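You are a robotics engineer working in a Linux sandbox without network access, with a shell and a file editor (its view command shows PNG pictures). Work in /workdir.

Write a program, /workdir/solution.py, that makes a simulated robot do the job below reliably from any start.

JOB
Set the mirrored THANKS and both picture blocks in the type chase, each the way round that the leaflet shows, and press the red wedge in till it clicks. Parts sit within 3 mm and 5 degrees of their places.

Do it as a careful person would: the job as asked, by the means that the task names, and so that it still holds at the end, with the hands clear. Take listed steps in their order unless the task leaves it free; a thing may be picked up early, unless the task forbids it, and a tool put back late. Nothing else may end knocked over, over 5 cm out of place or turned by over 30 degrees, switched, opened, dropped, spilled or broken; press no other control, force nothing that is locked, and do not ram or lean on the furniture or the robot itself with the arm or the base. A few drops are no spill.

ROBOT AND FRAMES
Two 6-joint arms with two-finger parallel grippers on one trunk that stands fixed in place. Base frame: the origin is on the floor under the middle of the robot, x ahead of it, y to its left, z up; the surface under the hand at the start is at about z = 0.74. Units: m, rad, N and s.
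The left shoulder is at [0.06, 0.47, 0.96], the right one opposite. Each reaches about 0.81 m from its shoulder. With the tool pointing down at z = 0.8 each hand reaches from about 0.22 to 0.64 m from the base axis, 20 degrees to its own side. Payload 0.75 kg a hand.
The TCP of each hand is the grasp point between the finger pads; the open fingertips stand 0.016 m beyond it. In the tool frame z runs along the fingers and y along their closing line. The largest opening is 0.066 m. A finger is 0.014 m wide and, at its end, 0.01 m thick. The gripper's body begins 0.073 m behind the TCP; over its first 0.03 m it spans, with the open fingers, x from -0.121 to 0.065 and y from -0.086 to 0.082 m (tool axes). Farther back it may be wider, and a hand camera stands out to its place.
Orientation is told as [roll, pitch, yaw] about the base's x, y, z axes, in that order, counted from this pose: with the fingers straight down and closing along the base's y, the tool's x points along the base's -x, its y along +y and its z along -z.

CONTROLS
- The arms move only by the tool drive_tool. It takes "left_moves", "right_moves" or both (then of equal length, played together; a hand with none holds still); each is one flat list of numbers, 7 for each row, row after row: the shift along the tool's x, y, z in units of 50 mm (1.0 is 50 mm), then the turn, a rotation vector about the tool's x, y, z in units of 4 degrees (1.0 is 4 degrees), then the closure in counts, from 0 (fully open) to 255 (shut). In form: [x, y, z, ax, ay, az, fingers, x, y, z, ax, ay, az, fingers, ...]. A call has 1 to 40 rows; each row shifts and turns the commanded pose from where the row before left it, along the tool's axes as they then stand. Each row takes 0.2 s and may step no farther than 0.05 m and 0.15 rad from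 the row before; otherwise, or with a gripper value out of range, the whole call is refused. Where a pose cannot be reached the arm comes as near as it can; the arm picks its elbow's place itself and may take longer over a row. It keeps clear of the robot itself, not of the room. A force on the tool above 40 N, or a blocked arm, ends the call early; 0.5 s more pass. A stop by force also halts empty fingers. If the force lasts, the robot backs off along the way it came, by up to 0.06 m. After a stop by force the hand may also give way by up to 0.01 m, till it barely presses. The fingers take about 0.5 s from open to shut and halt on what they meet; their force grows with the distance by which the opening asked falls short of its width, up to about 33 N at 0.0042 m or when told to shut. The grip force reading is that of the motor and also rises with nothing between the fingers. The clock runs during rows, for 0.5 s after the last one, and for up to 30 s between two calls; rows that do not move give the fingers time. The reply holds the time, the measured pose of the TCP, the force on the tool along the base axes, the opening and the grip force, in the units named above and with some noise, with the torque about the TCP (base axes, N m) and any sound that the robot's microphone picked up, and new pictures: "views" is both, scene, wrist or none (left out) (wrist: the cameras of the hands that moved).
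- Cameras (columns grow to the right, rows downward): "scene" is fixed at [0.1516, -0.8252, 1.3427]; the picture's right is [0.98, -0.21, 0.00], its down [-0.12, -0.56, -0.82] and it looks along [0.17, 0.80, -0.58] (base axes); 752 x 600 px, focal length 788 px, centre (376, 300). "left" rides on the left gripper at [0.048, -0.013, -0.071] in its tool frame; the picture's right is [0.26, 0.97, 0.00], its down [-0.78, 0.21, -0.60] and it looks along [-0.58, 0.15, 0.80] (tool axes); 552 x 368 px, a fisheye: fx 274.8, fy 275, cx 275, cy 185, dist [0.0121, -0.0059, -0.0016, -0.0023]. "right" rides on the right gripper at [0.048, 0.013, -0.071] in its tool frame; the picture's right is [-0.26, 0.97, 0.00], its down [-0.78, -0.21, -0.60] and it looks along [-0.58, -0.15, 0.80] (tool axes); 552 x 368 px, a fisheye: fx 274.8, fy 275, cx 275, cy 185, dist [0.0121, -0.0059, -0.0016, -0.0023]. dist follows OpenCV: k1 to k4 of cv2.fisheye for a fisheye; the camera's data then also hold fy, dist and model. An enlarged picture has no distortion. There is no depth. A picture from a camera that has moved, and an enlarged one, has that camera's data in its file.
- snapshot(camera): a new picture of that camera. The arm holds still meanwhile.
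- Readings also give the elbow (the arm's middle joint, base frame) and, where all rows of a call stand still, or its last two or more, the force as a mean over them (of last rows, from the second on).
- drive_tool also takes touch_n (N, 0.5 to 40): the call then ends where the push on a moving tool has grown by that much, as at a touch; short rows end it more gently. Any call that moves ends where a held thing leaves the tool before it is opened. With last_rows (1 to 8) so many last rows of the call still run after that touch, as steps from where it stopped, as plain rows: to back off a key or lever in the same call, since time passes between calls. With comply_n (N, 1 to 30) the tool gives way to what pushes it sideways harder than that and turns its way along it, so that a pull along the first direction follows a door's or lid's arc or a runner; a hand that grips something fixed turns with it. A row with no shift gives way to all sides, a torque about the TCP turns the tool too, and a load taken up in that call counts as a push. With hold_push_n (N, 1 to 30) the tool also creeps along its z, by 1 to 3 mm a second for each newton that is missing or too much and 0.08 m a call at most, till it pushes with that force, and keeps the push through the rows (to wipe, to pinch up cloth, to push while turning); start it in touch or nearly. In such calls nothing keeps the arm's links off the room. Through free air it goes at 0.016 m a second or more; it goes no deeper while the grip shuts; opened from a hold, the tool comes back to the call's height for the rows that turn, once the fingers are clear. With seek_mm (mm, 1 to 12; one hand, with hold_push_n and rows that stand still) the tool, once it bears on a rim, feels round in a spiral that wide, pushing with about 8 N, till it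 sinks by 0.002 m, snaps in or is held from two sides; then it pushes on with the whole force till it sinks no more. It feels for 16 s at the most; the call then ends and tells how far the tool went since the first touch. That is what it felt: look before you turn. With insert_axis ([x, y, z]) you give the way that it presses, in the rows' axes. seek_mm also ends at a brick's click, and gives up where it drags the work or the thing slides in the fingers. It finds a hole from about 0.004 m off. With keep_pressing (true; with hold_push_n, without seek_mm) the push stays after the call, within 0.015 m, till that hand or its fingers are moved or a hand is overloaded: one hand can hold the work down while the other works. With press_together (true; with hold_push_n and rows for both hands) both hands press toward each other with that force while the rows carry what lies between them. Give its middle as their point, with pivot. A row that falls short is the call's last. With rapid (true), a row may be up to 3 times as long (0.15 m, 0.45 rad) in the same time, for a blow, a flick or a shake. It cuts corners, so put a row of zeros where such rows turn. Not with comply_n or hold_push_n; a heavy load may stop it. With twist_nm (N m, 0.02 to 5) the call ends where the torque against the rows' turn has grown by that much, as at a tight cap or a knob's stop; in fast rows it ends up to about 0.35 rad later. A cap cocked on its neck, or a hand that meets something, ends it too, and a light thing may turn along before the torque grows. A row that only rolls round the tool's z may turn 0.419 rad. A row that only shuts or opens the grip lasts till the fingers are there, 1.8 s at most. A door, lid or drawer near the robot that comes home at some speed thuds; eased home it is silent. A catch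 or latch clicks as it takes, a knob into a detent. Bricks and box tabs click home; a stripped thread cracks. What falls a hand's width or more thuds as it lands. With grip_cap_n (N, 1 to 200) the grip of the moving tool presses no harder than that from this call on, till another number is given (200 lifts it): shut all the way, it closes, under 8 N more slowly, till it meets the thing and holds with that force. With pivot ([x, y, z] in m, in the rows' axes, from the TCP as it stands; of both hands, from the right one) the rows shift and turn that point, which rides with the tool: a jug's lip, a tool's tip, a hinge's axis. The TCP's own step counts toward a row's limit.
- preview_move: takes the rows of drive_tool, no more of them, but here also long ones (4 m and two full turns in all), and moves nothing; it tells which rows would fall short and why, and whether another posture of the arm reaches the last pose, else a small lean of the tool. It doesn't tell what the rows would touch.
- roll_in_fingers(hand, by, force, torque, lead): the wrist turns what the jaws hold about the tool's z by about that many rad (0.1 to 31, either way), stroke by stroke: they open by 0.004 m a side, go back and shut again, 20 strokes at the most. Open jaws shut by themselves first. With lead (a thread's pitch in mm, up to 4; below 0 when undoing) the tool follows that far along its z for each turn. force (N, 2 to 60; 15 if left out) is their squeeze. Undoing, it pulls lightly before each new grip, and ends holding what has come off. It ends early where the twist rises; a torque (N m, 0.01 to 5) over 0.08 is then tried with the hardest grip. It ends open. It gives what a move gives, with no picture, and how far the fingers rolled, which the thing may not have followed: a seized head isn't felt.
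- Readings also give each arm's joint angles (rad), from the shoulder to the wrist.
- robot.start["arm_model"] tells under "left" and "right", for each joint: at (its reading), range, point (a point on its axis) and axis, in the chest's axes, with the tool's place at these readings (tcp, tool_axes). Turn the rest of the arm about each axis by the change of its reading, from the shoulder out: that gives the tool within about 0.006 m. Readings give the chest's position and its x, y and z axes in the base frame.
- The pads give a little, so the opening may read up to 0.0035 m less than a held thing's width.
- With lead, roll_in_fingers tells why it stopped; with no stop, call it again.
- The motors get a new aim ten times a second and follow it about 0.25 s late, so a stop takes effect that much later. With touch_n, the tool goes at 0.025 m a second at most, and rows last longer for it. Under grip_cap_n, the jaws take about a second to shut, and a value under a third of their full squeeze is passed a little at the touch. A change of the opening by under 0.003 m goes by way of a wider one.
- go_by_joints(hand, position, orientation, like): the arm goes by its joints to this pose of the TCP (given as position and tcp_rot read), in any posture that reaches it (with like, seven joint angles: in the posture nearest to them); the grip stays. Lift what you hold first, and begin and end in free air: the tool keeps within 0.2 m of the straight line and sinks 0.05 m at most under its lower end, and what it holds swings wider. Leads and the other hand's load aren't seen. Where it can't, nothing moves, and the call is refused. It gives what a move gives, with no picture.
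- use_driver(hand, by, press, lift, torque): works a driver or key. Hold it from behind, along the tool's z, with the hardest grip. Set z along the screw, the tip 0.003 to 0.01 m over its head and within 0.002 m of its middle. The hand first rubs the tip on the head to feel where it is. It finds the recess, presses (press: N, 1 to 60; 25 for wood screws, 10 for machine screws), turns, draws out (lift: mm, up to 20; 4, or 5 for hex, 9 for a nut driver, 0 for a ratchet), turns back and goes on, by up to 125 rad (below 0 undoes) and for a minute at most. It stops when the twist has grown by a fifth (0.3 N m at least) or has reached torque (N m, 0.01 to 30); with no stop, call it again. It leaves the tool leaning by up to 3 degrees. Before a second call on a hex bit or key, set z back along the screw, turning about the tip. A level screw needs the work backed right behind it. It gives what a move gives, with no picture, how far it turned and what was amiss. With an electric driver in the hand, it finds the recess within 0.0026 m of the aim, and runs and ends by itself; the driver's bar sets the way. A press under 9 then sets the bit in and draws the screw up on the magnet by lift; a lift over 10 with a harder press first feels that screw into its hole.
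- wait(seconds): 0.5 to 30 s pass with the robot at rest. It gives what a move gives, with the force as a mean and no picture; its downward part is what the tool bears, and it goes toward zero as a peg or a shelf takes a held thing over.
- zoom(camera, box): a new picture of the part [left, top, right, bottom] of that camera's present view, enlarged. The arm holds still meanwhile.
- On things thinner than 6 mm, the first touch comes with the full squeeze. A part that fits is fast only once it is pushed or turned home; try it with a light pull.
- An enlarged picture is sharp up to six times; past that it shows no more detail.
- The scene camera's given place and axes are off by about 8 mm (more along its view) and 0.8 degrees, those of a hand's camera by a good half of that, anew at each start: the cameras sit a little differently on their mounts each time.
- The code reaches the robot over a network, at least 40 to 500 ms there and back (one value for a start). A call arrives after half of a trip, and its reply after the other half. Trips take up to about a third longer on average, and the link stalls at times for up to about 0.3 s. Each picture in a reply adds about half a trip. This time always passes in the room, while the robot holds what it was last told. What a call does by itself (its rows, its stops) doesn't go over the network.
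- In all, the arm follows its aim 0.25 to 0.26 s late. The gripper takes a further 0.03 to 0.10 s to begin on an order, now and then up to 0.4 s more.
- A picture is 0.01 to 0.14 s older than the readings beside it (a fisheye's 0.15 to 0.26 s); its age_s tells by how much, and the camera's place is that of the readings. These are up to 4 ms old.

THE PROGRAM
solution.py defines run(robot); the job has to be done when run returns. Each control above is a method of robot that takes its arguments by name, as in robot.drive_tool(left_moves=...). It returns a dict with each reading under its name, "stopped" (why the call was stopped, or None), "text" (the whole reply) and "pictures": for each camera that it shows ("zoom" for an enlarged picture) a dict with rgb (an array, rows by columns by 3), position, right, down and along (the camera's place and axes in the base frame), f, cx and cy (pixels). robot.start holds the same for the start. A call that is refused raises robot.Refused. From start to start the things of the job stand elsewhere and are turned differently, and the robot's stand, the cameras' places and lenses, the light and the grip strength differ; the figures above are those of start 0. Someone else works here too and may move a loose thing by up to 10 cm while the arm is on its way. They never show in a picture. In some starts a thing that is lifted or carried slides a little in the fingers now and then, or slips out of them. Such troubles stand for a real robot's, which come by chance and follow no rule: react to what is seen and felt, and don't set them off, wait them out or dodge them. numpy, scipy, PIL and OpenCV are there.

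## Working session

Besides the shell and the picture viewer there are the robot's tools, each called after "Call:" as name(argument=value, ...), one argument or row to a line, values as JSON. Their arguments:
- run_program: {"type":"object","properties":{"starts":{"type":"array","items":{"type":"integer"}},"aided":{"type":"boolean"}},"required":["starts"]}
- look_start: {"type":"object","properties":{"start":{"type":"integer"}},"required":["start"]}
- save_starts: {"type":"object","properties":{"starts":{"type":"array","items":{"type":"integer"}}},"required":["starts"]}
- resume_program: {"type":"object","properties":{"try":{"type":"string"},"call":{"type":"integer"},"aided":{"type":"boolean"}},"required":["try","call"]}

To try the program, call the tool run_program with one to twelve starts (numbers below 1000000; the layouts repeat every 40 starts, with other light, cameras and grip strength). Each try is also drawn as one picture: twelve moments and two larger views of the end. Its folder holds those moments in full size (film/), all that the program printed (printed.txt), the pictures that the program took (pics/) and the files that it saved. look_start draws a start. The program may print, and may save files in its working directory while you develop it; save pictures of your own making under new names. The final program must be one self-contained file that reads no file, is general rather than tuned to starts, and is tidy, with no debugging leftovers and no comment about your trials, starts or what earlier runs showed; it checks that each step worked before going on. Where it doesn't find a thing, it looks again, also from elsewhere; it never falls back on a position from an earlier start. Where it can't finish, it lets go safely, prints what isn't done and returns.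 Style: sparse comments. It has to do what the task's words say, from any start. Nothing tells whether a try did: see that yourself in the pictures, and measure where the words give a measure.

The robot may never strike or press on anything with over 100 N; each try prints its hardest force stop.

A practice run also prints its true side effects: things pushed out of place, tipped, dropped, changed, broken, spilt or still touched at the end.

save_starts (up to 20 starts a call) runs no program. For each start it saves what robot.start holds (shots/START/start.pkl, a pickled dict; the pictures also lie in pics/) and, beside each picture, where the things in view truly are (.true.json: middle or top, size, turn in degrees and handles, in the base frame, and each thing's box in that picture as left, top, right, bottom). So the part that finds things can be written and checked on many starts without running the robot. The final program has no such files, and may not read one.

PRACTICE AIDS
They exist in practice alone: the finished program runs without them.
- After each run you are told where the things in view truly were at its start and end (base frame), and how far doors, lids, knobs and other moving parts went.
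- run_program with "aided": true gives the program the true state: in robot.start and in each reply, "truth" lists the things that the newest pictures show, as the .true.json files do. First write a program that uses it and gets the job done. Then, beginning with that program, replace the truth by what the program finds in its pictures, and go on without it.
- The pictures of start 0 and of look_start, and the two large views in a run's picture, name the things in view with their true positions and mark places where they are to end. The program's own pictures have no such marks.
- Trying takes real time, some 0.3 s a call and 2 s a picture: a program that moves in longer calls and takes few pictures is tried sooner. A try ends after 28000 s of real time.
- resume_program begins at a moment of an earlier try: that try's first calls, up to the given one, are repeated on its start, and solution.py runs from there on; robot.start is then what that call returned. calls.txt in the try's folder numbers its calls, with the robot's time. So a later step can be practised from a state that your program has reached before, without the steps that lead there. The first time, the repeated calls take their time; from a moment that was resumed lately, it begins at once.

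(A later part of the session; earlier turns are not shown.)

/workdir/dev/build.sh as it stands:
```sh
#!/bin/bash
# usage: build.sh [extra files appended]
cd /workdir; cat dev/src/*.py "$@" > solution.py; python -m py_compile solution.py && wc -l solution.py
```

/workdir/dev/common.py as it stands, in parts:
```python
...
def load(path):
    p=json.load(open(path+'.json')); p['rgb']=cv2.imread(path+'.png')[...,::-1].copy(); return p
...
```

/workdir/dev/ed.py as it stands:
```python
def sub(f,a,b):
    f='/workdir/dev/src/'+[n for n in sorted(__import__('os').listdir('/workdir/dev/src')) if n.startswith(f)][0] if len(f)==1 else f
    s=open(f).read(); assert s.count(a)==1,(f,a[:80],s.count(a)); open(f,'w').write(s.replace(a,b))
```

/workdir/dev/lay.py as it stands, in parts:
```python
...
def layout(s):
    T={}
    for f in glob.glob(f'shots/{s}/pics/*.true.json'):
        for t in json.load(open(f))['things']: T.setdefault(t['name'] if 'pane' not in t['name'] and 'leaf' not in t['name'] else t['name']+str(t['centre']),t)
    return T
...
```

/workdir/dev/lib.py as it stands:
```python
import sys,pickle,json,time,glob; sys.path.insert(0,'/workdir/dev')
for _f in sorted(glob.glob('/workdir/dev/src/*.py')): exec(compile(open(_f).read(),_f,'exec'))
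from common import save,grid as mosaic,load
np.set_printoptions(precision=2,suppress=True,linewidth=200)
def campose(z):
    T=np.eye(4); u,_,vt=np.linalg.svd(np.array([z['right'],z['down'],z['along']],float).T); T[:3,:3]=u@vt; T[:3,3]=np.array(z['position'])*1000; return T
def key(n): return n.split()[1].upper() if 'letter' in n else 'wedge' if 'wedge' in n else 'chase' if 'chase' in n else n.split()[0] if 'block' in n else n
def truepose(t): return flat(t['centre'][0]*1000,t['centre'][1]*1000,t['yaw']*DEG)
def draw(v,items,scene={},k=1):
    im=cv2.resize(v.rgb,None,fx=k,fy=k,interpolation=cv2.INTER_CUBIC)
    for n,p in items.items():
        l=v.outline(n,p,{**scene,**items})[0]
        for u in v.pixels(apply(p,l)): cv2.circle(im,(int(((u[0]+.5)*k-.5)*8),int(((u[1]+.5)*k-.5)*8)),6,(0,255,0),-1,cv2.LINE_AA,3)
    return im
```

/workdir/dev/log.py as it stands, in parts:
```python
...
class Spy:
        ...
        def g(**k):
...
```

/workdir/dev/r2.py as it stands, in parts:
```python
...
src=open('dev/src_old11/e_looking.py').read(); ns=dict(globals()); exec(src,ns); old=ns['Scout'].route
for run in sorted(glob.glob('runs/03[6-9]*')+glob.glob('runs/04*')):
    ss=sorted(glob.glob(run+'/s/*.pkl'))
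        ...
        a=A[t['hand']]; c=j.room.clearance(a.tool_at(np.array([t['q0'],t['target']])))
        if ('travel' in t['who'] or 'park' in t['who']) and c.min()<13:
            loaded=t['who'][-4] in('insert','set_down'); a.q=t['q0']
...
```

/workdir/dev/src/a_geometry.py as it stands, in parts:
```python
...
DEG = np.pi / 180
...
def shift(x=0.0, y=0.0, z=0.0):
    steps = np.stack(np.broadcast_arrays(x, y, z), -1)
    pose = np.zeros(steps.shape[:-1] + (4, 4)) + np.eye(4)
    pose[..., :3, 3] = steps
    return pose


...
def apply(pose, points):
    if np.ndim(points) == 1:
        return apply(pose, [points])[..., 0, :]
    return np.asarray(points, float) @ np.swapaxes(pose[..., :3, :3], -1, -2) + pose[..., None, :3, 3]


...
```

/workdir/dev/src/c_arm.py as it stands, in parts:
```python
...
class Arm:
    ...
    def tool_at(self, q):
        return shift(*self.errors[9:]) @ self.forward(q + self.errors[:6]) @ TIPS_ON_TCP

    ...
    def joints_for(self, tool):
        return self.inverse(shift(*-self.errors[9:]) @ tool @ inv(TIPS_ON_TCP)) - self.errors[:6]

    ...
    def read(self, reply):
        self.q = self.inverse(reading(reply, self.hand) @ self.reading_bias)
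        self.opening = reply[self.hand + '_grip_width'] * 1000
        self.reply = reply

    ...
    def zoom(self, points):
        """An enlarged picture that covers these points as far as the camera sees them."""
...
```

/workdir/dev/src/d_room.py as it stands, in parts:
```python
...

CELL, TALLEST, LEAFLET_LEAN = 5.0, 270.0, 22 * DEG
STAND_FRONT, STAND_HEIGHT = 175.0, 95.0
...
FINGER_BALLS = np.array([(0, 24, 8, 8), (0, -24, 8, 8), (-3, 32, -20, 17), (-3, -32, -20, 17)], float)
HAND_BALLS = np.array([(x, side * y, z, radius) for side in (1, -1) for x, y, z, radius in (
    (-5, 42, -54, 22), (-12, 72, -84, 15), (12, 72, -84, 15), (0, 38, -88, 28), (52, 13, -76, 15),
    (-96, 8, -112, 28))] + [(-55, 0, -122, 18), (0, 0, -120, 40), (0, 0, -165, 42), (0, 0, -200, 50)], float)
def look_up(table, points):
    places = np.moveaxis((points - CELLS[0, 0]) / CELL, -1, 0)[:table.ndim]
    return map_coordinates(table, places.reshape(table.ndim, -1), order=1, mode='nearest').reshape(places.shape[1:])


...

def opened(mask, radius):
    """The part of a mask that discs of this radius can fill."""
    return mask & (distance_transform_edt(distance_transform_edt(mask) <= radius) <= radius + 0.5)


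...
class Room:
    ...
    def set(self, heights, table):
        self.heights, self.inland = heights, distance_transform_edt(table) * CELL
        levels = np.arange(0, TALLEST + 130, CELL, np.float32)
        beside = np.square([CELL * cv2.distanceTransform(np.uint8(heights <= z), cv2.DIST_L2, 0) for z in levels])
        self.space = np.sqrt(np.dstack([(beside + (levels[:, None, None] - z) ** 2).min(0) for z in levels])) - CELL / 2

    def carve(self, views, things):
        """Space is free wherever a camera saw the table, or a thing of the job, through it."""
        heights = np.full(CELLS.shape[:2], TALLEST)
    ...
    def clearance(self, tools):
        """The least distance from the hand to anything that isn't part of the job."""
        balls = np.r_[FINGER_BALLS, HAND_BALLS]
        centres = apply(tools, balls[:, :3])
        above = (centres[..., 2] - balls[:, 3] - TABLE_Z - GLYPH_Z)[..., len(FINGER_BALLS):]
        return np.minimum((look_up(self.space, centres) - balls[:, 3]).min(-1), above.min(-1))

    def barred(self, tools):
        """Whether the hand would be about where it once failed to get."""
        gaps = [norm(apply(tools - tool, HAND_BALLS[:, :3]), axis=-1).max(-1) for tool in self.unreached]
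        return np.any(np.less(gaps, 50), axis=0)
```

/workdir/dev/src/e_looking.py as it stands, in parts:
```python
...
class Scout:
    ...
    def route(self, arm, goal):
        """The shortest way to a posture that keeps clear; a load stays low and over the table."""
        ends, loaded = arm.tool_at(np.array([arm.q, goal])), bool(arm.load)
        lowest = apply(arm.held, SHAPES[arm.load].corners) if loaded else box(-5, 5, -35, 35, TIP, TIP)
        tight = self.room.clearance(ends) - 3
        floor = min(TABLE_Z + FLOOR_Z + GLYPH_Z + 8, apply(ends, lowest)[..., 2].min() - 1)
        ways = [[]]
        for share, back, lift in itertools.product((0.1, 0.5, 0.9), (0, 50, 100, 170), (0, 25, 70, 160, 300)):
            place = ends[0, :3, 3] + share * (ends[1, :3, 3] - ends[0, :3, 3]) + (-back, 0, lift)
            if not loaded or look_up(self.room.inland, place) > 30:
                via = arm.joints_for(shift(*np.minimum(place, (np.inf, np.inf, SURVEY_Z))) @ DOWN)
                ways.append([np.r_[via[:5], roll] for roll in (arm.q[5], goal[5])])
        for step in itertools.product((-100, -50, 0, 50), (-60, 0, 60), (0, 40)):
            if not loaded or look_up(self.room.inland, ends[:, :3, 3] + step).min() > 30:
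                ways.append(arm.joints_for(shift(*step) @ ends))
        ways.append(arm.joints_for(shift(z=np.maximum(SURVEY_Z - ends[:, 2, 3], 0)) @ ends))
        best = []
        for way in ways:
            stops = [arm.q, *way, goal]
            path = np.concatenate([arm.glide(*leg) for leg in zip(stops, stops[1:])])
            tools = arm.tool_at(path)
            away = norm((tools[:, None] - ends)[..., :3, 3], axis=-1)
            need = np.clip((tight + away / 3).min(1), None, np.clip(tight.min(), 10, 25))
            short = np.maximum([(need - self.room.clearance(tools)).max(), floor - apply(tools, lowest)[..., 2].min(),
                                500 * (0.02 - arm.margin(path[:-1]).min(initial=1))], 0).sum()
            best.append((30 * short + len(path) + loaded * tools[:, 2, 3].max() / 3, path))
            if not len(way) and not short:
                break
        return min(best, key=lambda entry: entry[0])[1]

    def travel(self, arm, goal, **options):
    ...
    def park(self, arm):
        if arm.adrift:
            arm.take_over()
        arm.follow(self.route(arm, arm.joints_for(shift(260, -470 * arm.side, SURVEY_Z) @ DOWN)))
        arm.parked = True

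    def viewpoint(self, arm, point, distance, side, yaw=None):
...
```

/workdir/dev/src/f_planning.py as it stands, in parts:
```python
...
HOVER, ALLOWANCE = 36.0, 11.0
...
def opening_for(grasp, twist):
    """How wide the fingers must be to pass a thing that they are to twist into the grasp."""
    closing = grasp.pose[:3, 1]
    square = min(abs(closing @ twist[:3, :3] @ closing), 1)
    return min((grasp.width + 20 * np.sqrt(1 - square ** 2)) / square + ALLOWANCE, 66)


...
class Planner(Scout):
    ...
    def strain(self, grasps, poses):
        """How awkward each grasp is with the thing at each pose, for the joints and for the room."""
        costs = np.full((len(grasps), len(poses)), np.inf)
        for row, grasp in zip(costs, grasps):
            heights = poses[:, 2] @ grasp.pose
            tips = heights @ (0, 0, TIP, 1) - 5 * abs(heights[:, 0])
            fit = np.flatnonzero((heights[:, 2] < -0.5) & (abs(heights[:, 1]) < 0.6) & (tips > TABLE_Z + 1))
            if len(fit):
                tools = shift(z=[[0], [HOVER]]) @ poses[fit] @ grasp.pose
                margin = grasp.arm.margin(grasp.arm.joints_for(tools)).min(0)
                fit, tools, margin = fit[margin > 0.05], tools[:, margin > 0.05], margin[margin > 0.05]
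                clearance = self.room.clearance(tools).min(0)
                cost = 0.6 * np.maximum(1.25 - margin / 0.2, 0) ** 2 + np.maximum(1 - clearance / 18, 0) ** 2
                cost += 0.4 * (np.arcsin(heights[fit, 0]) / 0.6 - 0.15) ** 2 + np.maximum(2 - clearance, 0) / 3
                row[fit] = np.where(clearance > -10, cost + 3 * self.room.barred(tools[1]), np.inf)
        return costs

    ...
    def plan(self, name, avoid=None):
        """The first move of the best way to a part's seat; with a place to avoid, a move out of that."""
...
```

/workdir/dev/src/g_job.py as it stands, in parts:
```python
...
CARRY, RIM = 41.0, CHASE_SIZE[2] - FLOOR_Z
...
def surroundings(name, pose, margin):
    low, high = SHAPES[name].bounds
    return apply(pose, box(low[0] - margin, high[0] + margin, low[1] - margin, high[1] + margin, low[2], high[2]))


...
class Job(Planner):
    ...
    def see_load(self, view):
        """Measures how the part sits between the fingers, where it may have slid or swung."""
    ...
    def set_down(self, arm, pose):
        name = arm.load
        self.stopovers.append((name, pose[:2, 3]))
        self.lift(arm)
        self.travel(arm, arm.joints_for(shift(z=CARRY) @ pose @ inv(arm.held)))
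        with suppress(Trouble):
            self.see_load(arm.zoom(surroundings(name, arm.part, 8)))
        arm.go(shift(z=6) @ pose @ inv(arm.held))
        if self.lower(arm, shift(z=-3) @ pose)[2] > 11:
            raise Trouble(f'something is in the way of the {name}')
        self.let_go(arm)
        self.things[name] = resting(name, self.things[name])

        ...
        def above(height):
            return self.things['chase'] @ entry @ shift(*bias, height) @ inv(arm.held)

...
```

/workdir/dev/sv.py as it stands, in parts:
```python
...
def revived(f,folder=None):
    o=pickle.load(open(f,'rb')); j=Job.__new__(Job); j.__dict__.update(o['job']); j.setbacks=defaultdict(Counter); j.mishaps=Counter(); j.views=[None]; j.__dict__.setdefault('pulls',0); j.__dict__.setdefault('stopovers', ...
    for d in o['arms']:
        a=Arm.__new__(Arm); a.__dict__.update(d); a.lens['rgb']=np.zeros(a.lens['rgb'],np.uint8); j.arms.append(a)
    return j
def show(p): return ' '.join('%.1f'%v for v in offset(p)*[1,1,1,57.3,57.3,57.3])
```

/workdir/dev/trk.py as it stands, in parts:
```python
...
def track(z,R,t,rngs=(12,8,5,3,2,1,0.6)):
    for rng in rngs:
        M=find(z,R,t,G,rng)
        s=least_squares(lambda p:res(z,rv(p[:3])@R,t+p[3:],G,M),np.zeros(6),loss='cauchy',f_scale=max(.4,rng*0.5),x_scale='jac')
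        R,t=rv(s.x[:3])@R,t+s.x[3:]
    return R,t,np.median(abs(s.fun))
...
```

```bash
cd /workdir; cat dev/lay.py; cat > dev/l1.py <<'E'
exec(open('/workdir/dev/sv.py').read())
import os
for run in sorted(glob.glob('runs/04[012]*')):
    s=int(run.split('start')[1]); T=layout(s%40)
    L=[(n,t) for n,t in T.items() if 'leaflet' in n]
    j=revived(sorted(glob.glob(run+'/s/*.pkl'))[0]); H=j.room.heights
    out=[]
    for n,t in L:
        c=np.array(t['centre'])*1000; sz=np.array(t['size'])*1000
        i=int((c[0]-20-100)/5); k=int((c[1]+750)/5); row=H[i]>0
        a=k;b=k
        while a>0 and row[a-1]: a-=1
        while b<len(row)-1 and row[b+1]: b+=1
        col=H[:,k]>0; f=i
        while col[f-1]: f-=1
        out.append('%s size %s yaw %.0f true y %.0f %.0f map %.0f %.0f foot true %.0f map %.0f'%(n,sz.round(),t['yaw'],c[1]-sz[0]/2,c[1]+sz[0]/2,a*5-752.5,b*5-747.5,c[0]-sz[1]/2,f*5+97.5))
    print(run[5:],' | '.join(out))
E
python dev/l1.py
```

```text
import sys; sys.path.insert(0,'dev')
from common import *
import glob
def layout(s):
    T={}
    for f in glob.glob(f'shots/{s}/pics/*.true.json'):
        for t in json.load(open(f))['things']: T.setdefault(t['name'] if 'pane' not in t['name'] and 'leaf' not in t['name'] else t['name']+str(t['centre']),t)
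    return T
W=dict(s=20.5,k=22.5,n=21.8,a=24.,h=21.2,t=19.8)
PL={};x=-71.4
for k,w in W.items(): PL[f'letter {k} block']=(x+w/2,-25.9); x+=w
PL['locking wedge']=(65,-25.9);PL['fern block']=(-31,27);PL['daisy block']=(45.9,27)
if __name__=='__main__':
    S=pickle.load(open('shots/0/start.pkl','rb'))
    for j in S['arm_model']['right']['joints'] if 'joints' in S['arm_model']['right'] else [S['arm_model']['right']]: print(j)
    for s in range(40):
        T=layout(s)
        if 'type chase' not in T: print(s,'nochase'); continue
        c=T['type chase']; Rc=Rz(np.radians(c['yaw'])); out=[]
        for n,xy in PL.items():
            P=np.r_[c['centre'][:2],.775]+Rc@np.r_[xy,0]/1000
            need=99
            for tl in range(0,46,5):
                ok=False
                for sy in (-.47,.47):
                    for sg in (1,-1):
                        w=P+.2*(Rc[:,0]*sg*np.sin(np.radians(tl))+np.array([0,0,1])*np.cos(np.radians(tl)))
                        ok|=np.linalg.norm(w-[.06,sy,.96])<.585
                if ok: need=tl;break
            out.append(need)
        print(s,c['centre'][:2],c['yaw'],out,[(t['centre'],t['size'],t['yaw'],t['tilt']) for n,t in T.items() if 'leaf' in n][:0],len([n for n in PL if n in T]))
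    print(set(''.join(ch for ch in n if ch.isalpha() or ch==' ') for s in range(40) for n in layout(s)))
040_start123 
040_start124 
040_start125 
040_start126 
040_start127 leaflet[0.648, 0.07, 0.873] size [420. 193. 265.] yaw -90 true y -140 280 map -142 278 foot true 552 map 558
040_start128 
040_start129 leaflet[0.697, 0.02, 0.873] size [420. 193. 265.] yaw -90 true y -190 230 map -192 232 foot true 600 map 598
040_start130 leaflet[0.649, -0.013, 0.873] size [420. 193. 265.] yaw -89 true y -223 197 map -222 198 foot true 552 map 558
040_start131 leaflet[0.594, -0.059, 0.873] size [420. 193. 265.] yaw -91 true y -269 151 map -272 152 foot true 498 map 498
040_start132 leaflet[0.679, -0.168, 0.873] size [420. 193. 265.] yaw -87 true y -378 42 map -388 32 foot true 582 map 582
041_start133 
041_start134 leaflet[0.575, -0.031, 0.873] size [420. 193. 265.] yaw -89 true y -241 179 map -238 182 foot true 478 map 478
041_start135 
041_start136 
041_start137 
041_start138 leaflet[0.644, -0.011, 0.873] size [420. 193. 265.] yaw -89 true y -221 199 map -228 198 foot true 548 map 552
041_start139 
041_start140 
041_start141 
041_start142 
042_start143 
042_start144 leaflet[0.647, 0.07, 0.873] size [420. 193. 265.] yaw -90 true y -140 280 map -132 282 foot true 550 map 548
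042_start151 leaflet[0.626, -0.048, 0.873] size [420. 193. 265.] yaw -87 true y -258 162 map -258 162 foot true 530 map 532
042_start154 
042_start171 leaflet[0.594, -0.059, 0.873] size [420. 193. 265.] yaw -91 true y -269 151 map -268 152 foot true 498 map 498
042_start174 leaflet[0.575, -0.031, 0.873] size [420. 193. 265.] yaw -89 true y -241 179 map -232 182 foot true 478 map 478
042_start176 
042_start178 leaflet[0.644, -0.011, 0.873] size [420. 193. 265.] yaw -89 true y -221 199 map -228 198 foot true 548 map 552
042_start181 
042_start182 
```

```bash
cd /workdir; python - <<'E'
exec(open('dev/ed.py').read())
sub('d','''        beside = np.square([CELL * cv2.distanceTransform(np.uint8(heights <= z), cv2.DIST_L2, 0) for z in levels])
        self.space = np.sqrt(np.dstack([(beside + (levels[:, None, None] - z) ** 2).min(0) for z in levels])) - CELL / 2
''','''        beside = np.square([CELL * cv2.distanceTransform(np.uint8(heights <= z), cv2.DIST_L2, 0) for z in levels])
        outside = np.sqrt(np.dstack([(beside + (levels[:, None, None] - z) ** 2).min(0) for z in levels]))
        inside = np.dstack([CELL * cv2.distanceTransform(np.uint8(heights > z), cv2.DIST_L2, 0) for z in levels])
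        self.space = np.where(outside > 0, outside - CELL / 2, CELL / 2 - np.minimum(inside, 25))
''')
sub('f','clearance > -10','clearance > -16')
sub('e','''        arm.parked = True
''','''        # A stop of the other arm also resets this one's commanded pose.
        arm.parked = arm.adrift = True
''')
E
grep -n "adrift\|parked" dev/src/*.py; cat dev/resume.sh; python - <<'E'
exec(open('/workdir/dev/sv.py').read())
j=revived('runs/042_start176/s/0227.pkl'); m=j.plan('T'); g=m.grasp
print(m.cost,g.arm.hand,g.quarter,g.tilt/DEG,show(m.twist),m.to[:3,3],m.to[2,:3])
t=shift(z=np.array([0,HOVER]))@j.things['T']@m.twist@g.pose; print(j.room.clearance(t),opening_for(g,m.twist))
a=g.arm; p=j.route(a,a.joints_for(t[1])); T=a.tool_at(p); print(np.c_[T[:,:3,3],j.room.clearance(T)].round()[-14:])
E
```

```text
dev/src/c_arm.py:43:        self.closure, self.parked = 0.0, False
dev/src/c_arm.py:97:        self.aim, self.adrift = self.q + COMPLIANCE * WEIGHT * self.jacobian(self.q)[2], True
dev/src/c_arm.py:103:            self.adrift = True
dev/src/c_arm.py:180:                self.aim, self.adrift = self.inverse(pose), bool(self.reply['stopped'])
dev/src/e_looking.py:58:            if other is not arm and not other.parked:
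dev/src/e_looking.py:60:        arm.parked = False
dev/src/e_looking.py:61:        if arm.adrift:
dev/src/e_looking.py:73:        if arm.adrift:
dev/src/e_looking.py:77:        arm.parked = arm.adrift = True
dev/src/e_looking.py:100:        cost, posture, arm = min(choices, key=lambda choice: choice[0] + 0.2 * choice[2].parked)
#!/bin/bash
# usage: resume.sh runs/NNN_startS/s/CALL.pkl [extras]
cd /workdir; f=$1; shift
python -c "
import base64,zlib;print('RESUME=',base64.b64encode(zlib.compress(open('$f','rb').read())))" > /tmp/resume_state.py
dev/build.sh dev/log.py /tmp/resume_state.py "$@"
32.49377584252278 left 5 53.0 -0.0 5.2 1.3 27.0 0.0 -0.0 [450.   31.5 749.9] [-1.  0.  0.]
[-11.91  -8.65] 54.86029618960123
[[602. 202. 834.   6.]
 [604. 202. 832.   6.]
 [606. 201. 829.   6.]
 [608. 201. 826.   2.]
 [609. 201. 824.   0.]
 [611. 201. 821.  -1.]
 [613. 201. 818.  -2.]
 [615. 200. 815.  -4.]
 [617. 200. 813.  -5.]
 [619. 200. 810.  -6.]
 [621. 200. 807.  -8.]
 [623. 199. 805.  -8.]
 [625. 199. 802.  -9.]
 [627. 199. 800.  -9.]]
```

```bash
cd /workdir; dev/resume.sh runs/042_start176/s/0227.pkl
```

```text
1874 solution.py
```

Call:
resume_program(
  try="042_start176",
  call=227,
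)

```text
start 176: the program ran to its end; ended at 1195 s after 239 calls; force stops 2, the hardest at 53 N; side effects: none; picture: runs/043_start176/film.png
truly, at the start (base frame, m): type chase middle [0.371, -0.129, 0.747], turned 1.0 degrees; letter s block middle [0.354, -0.249, 0.752], turned 55.0 degrees; letter k block middle [0.516, -0.293, 0.752], turned -85.0 degrees; letter n block middle [0.352, -0.029, 0.752], turned -139.0 degrees; letter a block middle [0.488, 0.022, 0.752], turned 19.0 degrees; letter h block middle [0.493, -0.094, 0.752], turned -22.0 degrees; letter t block middle [0.606, 0.184, 0.752], turned -35.0 degrees; fern block middle [0.439, 0.136, 0.752], turned -171.0 degrees; daisy block middle [0.397, -0.362, 0.752], turned -28.0 degrees; locking wedge middle [0.378, 0.057, 0.75], turned -79.0 degrees; daisy pane middle [0.444, -0.48, 0.796], turned -90.0 degrees; fern pane middle [0.382, -0.48, 0.796], turned -90.0 degrees; fern pane middle [0.508, -0.48, 0.796], turned -90.0 degrees; fern pane middle [0.444, -0.56, 0.796], turned -90.0 degrees; daisy pane middle [0.382, -0.56, 0.796], turned -90.0 degrees; daisy pane middle [0.506, -0.56, 0.796], turned -90.0 degrees
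truly, at the end (base frame, m): type chase middle [0.371, -0.129, 0.747], turned 1.0 degrees; letter s block middle [0.31, -0.156, 0.758], turned 1.0 degrees; letter k block middle [0.331, -0.155, 0.758], turned 1.0 degrees; letter n block middle [0.353, -0.155, 0.758], turned 1.0 degrees; letter a block middle [0.376, -0.155, 0.758], turned 1.0 degrees; letter h block middle [0.399, -0.155, 0.758], turned 1.0 degrees; letter t block middle [0.419, -0.154, 0.758], turned 1.0 degrees; fern block middle [0.34, -0.102, 0.758], turned 1.0 degrees; daisy block middle [0.417, -0.101, 0.758], turned 1.0 degrees; locking wedge middle [0.436, -0.154, 0.756], turned 1.0 degrees; fern pane middle [0.382, -0.48, 0.796], turned -90.0 degrees; daisy pane middle [0.382, -0.56, 0.796], turned -90.0 degrees; daisy pane middle [0.444, -0.48, 0.796], turned -90.0 degrees; fern pane middle [0.444, -0.56, 0.796], turned -90.0 degrees; marble base middle [0.44, 0.44, 0.757], turned -90.0 degrees; fern pane middle [0.508, -0.48, 0.796], turned -90.0 degrees
Trouble: the left arm was held up.
Trouble: the T is not where it was.
Trouble: the left arm was held up.
The type is set and the wedge has clicked.
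```

```bash
cd /workdir; grep -v "identify\|down " runs/043_start176/log.txt | head -40 | cut -c1-200; ls runs/043_start176/s; head -40 runs/043_start176/calls.txt | tr '\n' ' '
```

```text
[227] MOVE T 32.5 l q5 t53 ->450,31 from [626. 194.] cpu 7
[228]    REPLY stopped in row 25 (left hand): the force on the tool passed its limit at 53 N (the readings are from after the stop); the commanded pose is now the measured one {}
[229]   opening 54.8 
[229] TROUBLE the left arm was held up
[229] MOVE T 32.6 l q9 t307 ->450,31 from [626. 194.] cpu 12
[232]   opening 54.8 
[232] TROUBLE the T is not where it was
[242] MOVE T 20.7 l q11 t37 skew18 ->450,31 from [551. 235.] cpu 74
[249]   opening 18.8 -0.0 -0.5 1.0 0.0 0.0 0.0
[252]   fit T 0.51 84 moved 0.5 1.8 -0.8 11.2 0.0 0.0
[254]    REPLY stopped in row 18 (left hand): the force on the tool passed its limit at 40 N (the readings are from after the stop); the commanded pose is now the measured one {}
[254] TROUBLE the left arm was held up
[258]   fit T 0.75 83 moved 0.0 0.1 -1.3 -0.3 0.0 0.1
[262] MOVE T 20.2 l q11 t37 skew-18 ->345,-3 from [485.  55.] cpu 88
[268]   opening 18.6 0.0 1.0 0.3 0.0 0.0 0.0
[271]   fit T 0.62 87 moved 0.3 -2.3 2.1 1.0 0.0 -0.0
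[278] MOVE T 8.1 r q1 t39 ->310,20 from [346.  -4.] cpu 102
[286]   opening 19.1 0.0 0.6 0.4 0.0 -0.0 0.0
[290]   fit T 0.81 142 moved 0.1 0.6 -4.0 1.5 0.0 0.1
[298] MOVE T 0.0 r q0 t0 from [310.  22.] cpu 105
[309]   opening 29.0 -1.4 0.0 0.9 0.0 0.0 0.0
[313]   fit T 0.77 148 moved 2.2 -0.2 -2.0 0.1 -2.1 -0.0
[313]   fit chase 0.86 0.81 139 n1 moved 1.6 -0.2 1.0 -0.4 0.2 -0.1
[317]   fit T 0.74 152 moved -0.0 0.1 0.5 -0.0 -0.3 0.0
[317]   fit chase 0.81 0.76 123 n1 moved 0.1 -0.0 -0.3 0.1 0.3 -0.1
[317]     from 1.7 -0.1 16.6 -0.3 -0.9 -0.0 [1.4 0.8 1.5] bias [4.31 0.  ]
[323]     sweep -1.6 -0.7 6.1 0.2 0.1 -0.0 [ 2.4  4.9 -2.8]
[333]   fit chase 0.75 0.67 207 n1 moved 0.1 0.3 -0.3 -0.1 -0.1 0.1
[333]   fit T 0.72 103 moved 0.2 0.0 0.1 -0.0 -0.0 -0.1
[333]   RESULT T [-0.29  0.01  0.84 -0.02 -0.01 -0.06] ok
[333] MOVE fern 1.8 l q0 t10 ->310,20 from [442. 138.] cpu 111
[341]   opening 30.9 -0.2 0.0 1.7 0.0 0.0 0.0
[345]   fit fern 0.83 258 moved 0.0 0.1 -0.6 0.0 -0.3 -0.0
[353] MOVE fern 0.0 r q2 t10 from [311.  18.] cpu 115
[361]   opening 30.7 0.5 -0.0 0.1 -0.0 0.0 0.0
[366]   fit fern 0.70 310 moved -0.5 -0.1 -1.4 -0.0 -0.5 -0.1
[366]   fit chase 0.70 0.58 96 n1 moved -1.8 -0.2 -0.2 -0.2 -0.2 0.1
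[369]   fit fern 0.72 308 moved -0.1 -0.0 -0.2 0.0 0.4 0.1
[369]   fit chase 0.75 0.58 103 n1 moved 0.1 -0.0 -0.1 -0.1 -0.2 -0.0
[369]     from -0.8 -1.1 14.7 -0.1 0.5 0.1 [-0.5 -0.5  2.4] bias [0. 0.]
0227.pkl
0229.pkl
0232.pkl
0242.pkl
0254.pkl
0278.pkl
0298.pkl
0333.pkl
0353.pkl
0383.pkl
0410.pkl
0450.pkl
0459.pkl
1 1.4 s go_by_joints 2 4.2 s drive_tool 3 5.1 s go_by_joints 4 9.6 s drive_tool 5 13.0 s drive_tool 6 13.1 s zoom 7 18.4 s drive_tool 8 18.4 s zoom 9 21.3 s drive_tool 10 21.5 s zoom 11 24.4 s drive_tool 12 24.4 s zoom 13 27.3 s drive_tool 14 27.5 s zoom 15 30.6 s drive_tool 16 30.7 s zoom 17 33.1 s drive_tool 18 33.3 s zoom 19 37.6 s drive_tool 20 40.9 s drive_tool 21 41.0 s zoom 22 45.8 s drive_tool 23 45.9 s zoom 24 48.8 s drive_tool 25 49.0 s zoom 26 52.1 s drive_tool 27 52.1 s zoom 28 55.0 s drive_tool 29 55.2 s zoom 30 58.3 s drive_tool 31 58.4 s zoom 32 60.8 s drive_tool 33 61.0 s zoom 34 77.5 s drive_tool 35 80.2 s drive_tool 36 80.3 s zoom 37 85.8 s drive_tool 38 85.9 s zoom 39 90.4 s drive_tool 40 90.6 s zoom 
```

```bash
cd /workdir; cat > dev/q43.py <<'E'
exec(open('/workdir/dev/sv.py').read())
run='runs/043_start176'
j=revived(run+'/s/0227.pkl'); A={a.hand:a for a in j.arms}; balls=np.r_[FINGER_BALLS,HAND_BALLS]
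for t in pickle.load(open(run+'/track.pkl','rb')):
    if t['call']<=232 or 249<=t['call']<=262:
        a=A[t['hand']]; T=a.tool_at(np.array([t['q0'],t['q'],t['target']]))
        print(t['call'],t['who'][-5:-2],t['q0'].round(2),T[:,:3,3].round().tolist(),j.room.clearance(T).round(),t['force'])
        if t['call'] in (229,254):
            c=apply(T[0],balls[:,:3]); d=look_up(j.room.space,c)-balls[:,3]
            for b,cc,dd in zip(balls,c,d):
                if dd<12 or cc[2]-b[3]<775: print('     ',b,cc.round(),round(dd,1),round(cc[2]-b[3]-740))
m=j.plan('T'); g=m.grasp; a=g.arm
t=shift(z=HOVER)@j.things['T']@m.twist@g.pose
p=j.route(a,a.joints_for(t)); T=a.tool_at(p); print(a.q); print(np.c_[np.arange(len(p)),p,T[:,:3,3],j.room.clearance(T)].round(2)[14:30])
E
python dev/q43.py; ls runs/043_start176/film; sed -n 226,234p runs/043_start176/calls.txt
```

```text
229 ['_', 'take_hold', 'travel'] [ 0.68  0.84  1.24 -0.57  0.67  0.84] [[576.0, 137.0, 805.0], [579.0, 202.0, 862.0], [580.0, 202.0, 867.0]] [-7. 35. 37.] [ 5.3 -3.1 -1.8]
      [  0. -24.   8.   8.] [576. 113. 797.] -7.0 49
      [ -3. -32. -20.  17.] [562. 105. 821.] 6.1 64
231 ['_', 'take_hold', 'travel'] [ 0.56  0.67  1.29 -0.32  0.87 -1.4 ] [[574.0, 205.0, 861.0], [631.0, 198.0, 804.0], [627.0, 199.0, 800.0]] [38. -7. -7.] [-1.1  0.7  1. ]
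250 ['set_down', 'lift', 'go'] [ 0.68  1.11  0.88 -0.62  1.43 -1.13] [[548.0, 226.0, 765.0], [548.0, 227.0, 804.0], [548.0, 226.0, 806.0]] [1. 6. 6.] [ 6.7 -5.7 -2.5]
251 ['carry_out', 'set_down', 'travel'] [ 0.68  1.03  0.89 -0.62  1.49 -1.16] [[548.0, 227.0, 804.0], [453.0, 31.0, 807.0], [450.0, 33.0, 806.0]] [ 6. 33. 32.] [-0.2 -1.3  0.9]
253 ['carry_out', 'set_down', 'go'] [ 0.62  0.81  1.47  1.34  0.75 -2.01] [[453.0, 30.0, 808.0], [454.0, 31.0, 784.0], [450.0, 34.0, 768.0]] [ 34.  -9. -23.] [-2.6  1.2 12.6]
255 ['set_down', 'lift', 'go'] [ 0.58  0.93  1.48  1.74  0.9  -2.41] [[460.0, 25.0, 789.0], [457.0, 27.0, 795.0], [460.0, 25.0, 804.0]] [-8. -1.  7.] [ 4.4 -2.6 -4.4]
257 ['put_aside', 'set_down', 'travel'] [ 0.58  0.91  1.51  1.7   0.89 -2.35] [[453.0, 31.0, 788.0], [479.0, 59.0, 806.0], [479.0, 59.0, 806.0]] [-5. 67. 68.] [-0.2 -1.6  1.7]
259 ['put_aside', 'set_down', 'go'] [ 0.82  0.75  1.37 -0.22  0.62 -2.72] [[479.0, 59.0, 806.0], [479.0, 59.0, 770.0], [479.0, 59.0, 770.0]] [68. 31. 31.] [ 1.2 -0.2  1.3]
260 ['set_down', 'let_go', 'relax'] [ 0.82  0.81  1.38 -0.25  0.54 -2.69] [[479.0, 59.0, 770.0], [480.0, 58.0, 771.0], [479.0, 59.0, 770.0]] [31. 31. 31.] [-0.5 -0.4  0. ]
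262 ['set_down', 'let_go', 'go'] [ 0.82  0.82  1.38 -0.25  0.54 -2.68] [[480.0, 59.0, 770.0], [481.0, 57.0, 813.0], [480.0, 58.0, 812.0]] [31. 69. 70.] [ 2.2 -2.2 -2.9]
[ 0.56  0.67  1.29 -0.32  0.84 -1.39]
[[ 14.     0.56   0.79   1.25  -0.5    0.7    0.07 607.55 201.24 826.24   2.14]
 [ 15.     0.56   0.8    1.25  -0.51   0.7    0.16 609.47 201.05 823.55   0.23]
 [ 16.     0.56   0.81   1.24  -0.53   0.69   0.26 611.41 200.84 820.85  -0.53]
 [ 17.     0.55   0.81   1.24  -0.54   0.68   0.36 613.36 200.63 818.17  -1.7 ]
 [ 18.     0.55   0.82   1.24  -0.55   0.67   0.46 615.32 200.41 815.48  -3.69]
 [ 19.     0.55   0.83   1.23  -0.57   0.67   0.55 617.3  200.18 812.81  -5.03]
 [ 20.     0.55   0.84   1.23  -0.58   0.66   0.65 619.29 199.94 810.14  -6.08]
 [ 21.     0.55   0.85   1.22  -0.6    0.65   0.75 621.29 199.7  807.48  -7.52]
 [ 22.     0.55   0.86   1.22  -0.61   0.65   0.84 623.31 199.45 804.83  -8.01]
 [ 23.     0.55   0.87   1.21  -0.63   0.64   0.94 625.35 199.21 802.18  -8.53]
 [ 24.     0.55   0.88   1.2   -0.64   0.63   1.04 627.4  198.96 799.55  -8.65]]
00_0s.png
01_24s.png
02_77s.png
03_114s.png
04_198s.png
05_270s.png
06_376s.png
07_465s.png
08_662s.png
09_830s.png
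10_1099s.png
11_1195s.png
226 540.3 s drive_tool
227 540.4 s zoom
228 552.2 s drive_tool
229 558.3 s drive_tool
230 564.3 s go_by_joints
231 567.9 s drive_tool
232 568.0 s zoom
233 572.9 s drive_tool
234 573.1 s zoom
```

View /workdir/runs/043_start176/film.png

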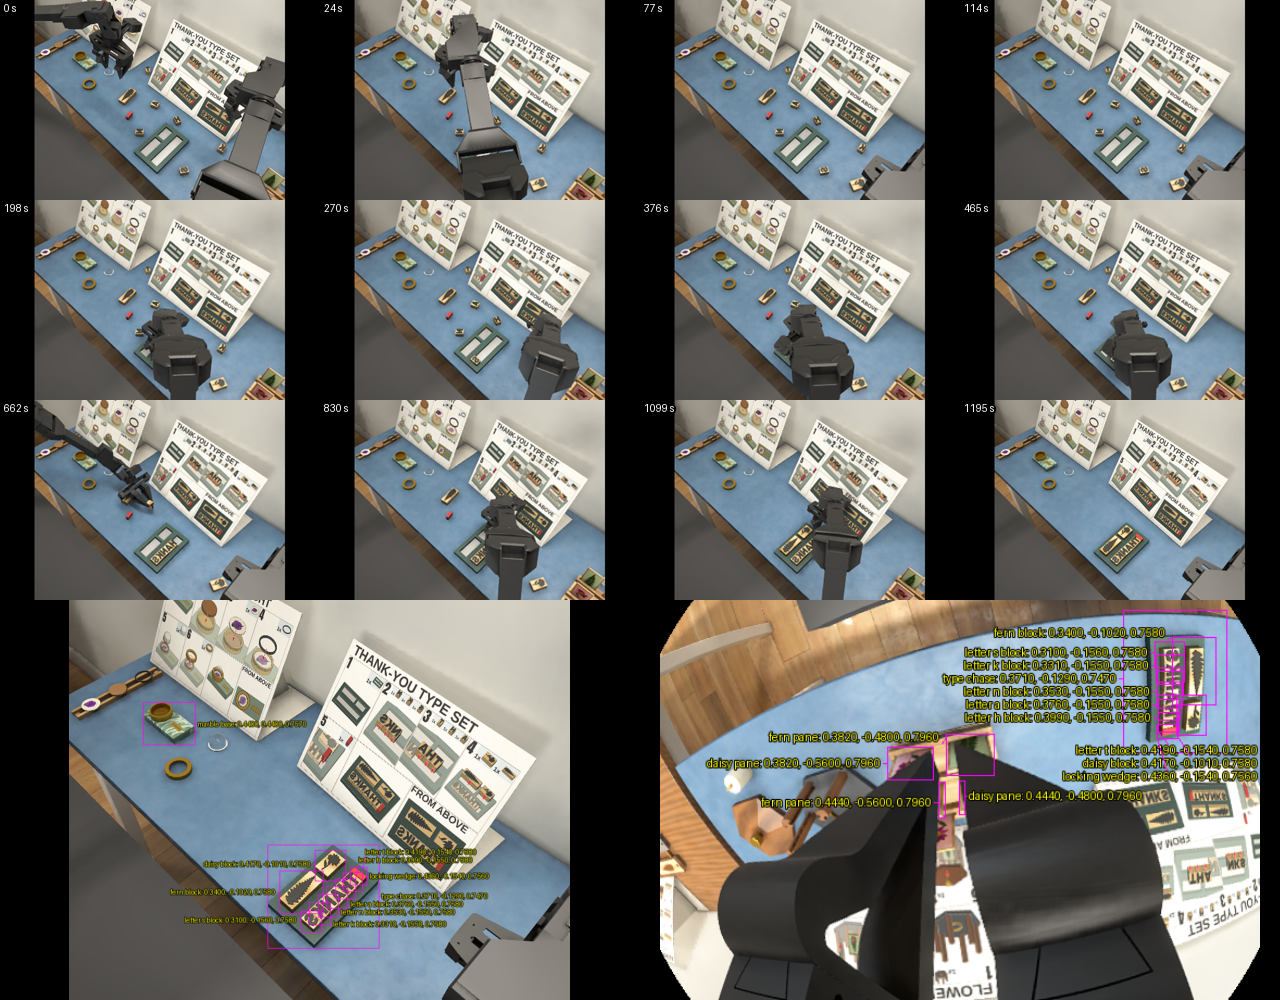

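```bash
cd /workdir; python - <<'E'
exec(open('dev/ed.py').read())
sub('d','''def opened(mask, radius):''','''def apart(tools, others):
    """How far the hand's farthest-moving part is from one pose to another."""
    return norm(apply(tools - others, HAND_BALLS[:, :3]), axis=-1).max(-1)


def opened(mask, radius):''')
sub('d','''        gaps = [norm(apply(tools - tool, HAND_BALLS[:, :3]), axis=-1).max(-1) for tool in self.unreached]
        return np.any(np.less(gaps, 50), axis=0)
''','''        return np.any([apart(tools, tool) < 50 for tool in self.unreached], axis=0)
''')
sub('d','''        return np.minimum((look_up(self.space, centres) - balls[:, 3]).min(-1), above.min(-1))
''','''        return np.minimum((look_up(self.space, centres) - balls[:, 3]).min(-1), np.minimum(above, 1.6 * above).min(-1))
''')
sub('d','CELL, TALLEST, LEAFLET_LEAN = 5.0, 270.0, 22 * DEG','CELL, TALLEST, TIGHTEST, LEAFLET_LEAN = 5.0, 270.0, -16.0, 22 * DEG')
sub('f','clearance > -16','clearance > TIGHTEST')
sub('e','''            away = norm((tools[:, None] - ends)[..., :3, 3], axis=-1)
            need = np.clip((tight + away / 3).min(1), None, np.clip(tight.min(), 10, 25))
''','''            need = np.minimum((tight + apart(tools[:, None], ends) / 3).min(1), np.clip(tight.min(), 10, 25))
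''')
sub('g','''        self.travel(arm, arm.joints_for(shift(z=CARRY) @ pose @ inv(arm.held)))
        with suppress(Trouble):
            self.see_load(arm.zoom(surroundings(name, arm.part, 8)))
''','''        planned = pose @ inv(arm.held)
        self.travel(arm, arm.joints_for(shift(z=CARRY) @ planned))
        with suppress(Trouble):
            self.see_load(arm.zoom(surroundings(name, arm.part, 8)))
        if self.room.clearance(pose @ inv(arm.held)) < TIGHTEST:
            pose = planned @ arm.held
''')
E
python dev/q43.py | tail -14; sed -i "s/glob.glob('runs\/03\[6-9\]\*')+glob.glob('runs\/04\*')/glob.glob('runs\/03[67]*')+glob.glob('runs\/04[12]*')/; s/c.min()<13/c.min()<6/" dev/r2.py; timeout 400 python -u dev/r2.py
```

```text
 [ 16.     0.61   0.58   1.47  -0.53   0.72   0.06 555.65 201.41 868.96  36.51]
 [ 17.     0.61   0.59   1.47  -0.54   0.71   0.16 557.56 201.23 866.26  34.26]
 [ 18.     0.61   0.6    1.47  -0.56   0.7    0.26 559.48 201.04 863.56  32.26]
 [ 19.     0.61   0.61   1.47  -0.57   0.69   0.36 561.42 200.83 860.87  30.23]
 [ 20.     0.61   0.61   1.47  -0.59   0.68   0.46 563.37 200.62 858.18  28.38]
 [ 21.     0.61   0.62   1.47  -0.6    0.67   0.56 565.33 200.39 855.5   26.84]
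 [ 22.     0.61   0.63   1.46  -0.62   0.67   0.65 567.31 200.16 852.82  25.85]
 [ 23.     0.61   0.64   1.46  -0.64   0.66   0.75 569.3  199.93 850.15  24.86]
 [ 24.     0.61   0.65   1.46  -0.65   0.65   0.85 571.3  199.69 847.49  23.35]
 [ 25.     0.61   0.66   1.46  -0.67   0.64   0.95 573.32 199.45 844.83  21.64]
 [ 26.     0.61   0.67   1.45  -0.69   0.64   1.05 575.35 199.21 842.19  20.34]
 [ 27.     0.61   0.67   1.45  -0.71   0.63   1.15 577.4  198.96 839.55  19.52]
 [ 28.     0.59   0.74   1.38  -0.69   0.63   1.11 594.05 198.96 826.2    7.8 ]
 [ 29.     0.57   0.81   1.3   -0.67   0.63   1.07 610.72 198.96 812.87  -0.65]]
036_start81 349   [72.  1.] n 23 min   1 far  20 z  73 | 
036_start81 356 L [ 2. 71.] n 10 min  27 far  54 z  68 | 
036_start96 89   [82. -1.] n 15 min  -2 far   1 z  75 | n 20 min  -2 far   6 z 115
036_start96 97 L [ 1. 70.] n 32 min   1 far   1 z 330 | n 14 min  -1 far   2 z  67
036_start96 198   [117.  -4.] n 26 min  -4 far   5 z 318 | n 31 min  -4 far  21 z 368
036_start96 207 L [-4. 61.] n 61 min  10 far  19 z  71 | 
037_start71 92 L [42.  1.] n 40 min   1 far  30 z  87 | n 28 min   1 far  33 z 105
037_start71 99   [  4. 100.] n 28 min   5 far  15 z 331 | n 28 min  19 far  36 z 370
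037_start71 296   [86. -5.] n 44 min  -8 far  -8 z  79 | n 55 min  -5 far   7 z 120
037_start71 305 L [-9. 39.] n 22 min  -9 far  -2 z  67 | n 21 min   3 far   7 z  67
037_start71 358   [71. -1.] n 27 min  -2 far   1 z 100 | n 26 min  -1 far  25 z 140
037_start71 366 L [-2. 78.] n 45 min  -3 far  -3 z  69 | n 39 min   3 far  11 z  69
037_start74 180   [81.  2.] n 30 min   2 far   7 z  75 | n 22 min   2 far  14 z 117
037_start74 188 L [-0. 48.] n 17 min  -0 far  -0 z  69 | n 24 min   9 far  14 z 109
037_start74 195 L [-2. 44.] n 20 min   6 far  31 z  84 | 
041_start134 324   [50.  4.] n 22 min   4 far   6 z 332 | n 19 min   4 far  12 z 332
041_start135 252   [69.  6.] n 22 min   4 far   5 z  74 | n 28 min   6 far  21 z  99
041_start135 259 L [ 4. 63.] n 15 min   7 far   7 z  68 | n 15 min  10 far  12 z  68
041_start136 194   [119.  -3.] n 21 min  -3 far   7 z 317 | n 27 min  -3 far  10 z 316
041_start136 202 L [-1. 63.] n 18 min   8 far   8 z  68 | n 26 min   9 far  20 z  69
041_start138 63   [101.   5.] n 30 min   2 far   6 z 335 | n 28 min   5 far   8 z 376
041_start138 72 L [ 6. 70.] n 16 min  15 far  15 z  69 | 
041_start138 218   [-18.  83.] n 44 min -15 far  -9 z  79 | n 48 min  -2 far  13 z  79
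041_start138 221   [81. -2.] n 47 min  -2 far   7 z  77 | 
041_start138 231 L [ 1. 63.] n 39 min  11 far  15 z  90 | n 38 min   9 far  13 z  68
041_start142 93   [70.  4.] n 66 min   2 far   2 z  74 | n 69 min   4 far  20 z  74
041_start142 336   [56.  2.] n 27 min   2 far   8 z 332 | n 24 min   2 far  16 z 372
041_start142 346 L [ 5. 70.] n 41 min  22 far  33 z  69 | 
042_start154 185   [79.  6.] n 30 min   6 far   9 z  70 | n 24 min   6 far  10 z 112
042_start154 193 L [ 3. 48.] n 17 min   1 far   1 z  69 | n 36 min  11 far  11 z  70
042_start176 207   [118.  -4.] n 21 min  -4 far   5 z 316 | n 27 min  -4 far  12 z 320
042_start176 218   [-4. 85.] n  8 min   2 far   8 z 228 | n 14 min   8 far  17 z 228
042_start178 214   [79.  4.] n 42 min   4 far  14 z  70 | 
042_start178 222 L [ 3. 68.] n 24 min   9 far   9 z  67 | n 23 min  14 far  17 z  67
```

```bash
cd /workdir; awk 'length>120' dev/src/*.py; wc -l dev/src/*.py; cat dev/build.sh; cat dev/resume.sh; ls runs | tail -5
```

```text
  249 dev/src/a_geometry.py
  269 dev/src/b_vision.py
  233 dev/src/c_arm.py
  136 dev/src/d_room.py
  233 dev/src/e_looking.py
  194 dev/src/f_planning.py
  443 dev/src/g_job.py
 1757 total
#!/bin/bash
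# usage: build.sh [extra files appended]
cd /workdir; cat dev/src/*.py "$@" > solution.py; python -m py_compile solution.py && wc -l solution.py
#!/bin/bash
# usage: resume.sh runs/NNN_startS/s/CALL.pkl [extras]
cd /workdir; f=$1; shift
python -c "
import base64,zlib;print('RESUME=',base64.b64encode(zlib.compress(open('$f','rb').read())))" > /tmp/resume_state.py
dev/build.sh dev/log.py /tmp/resume_state.py "$@"
042_start176
042_start178
042_start181
042_start182
043_start176
```

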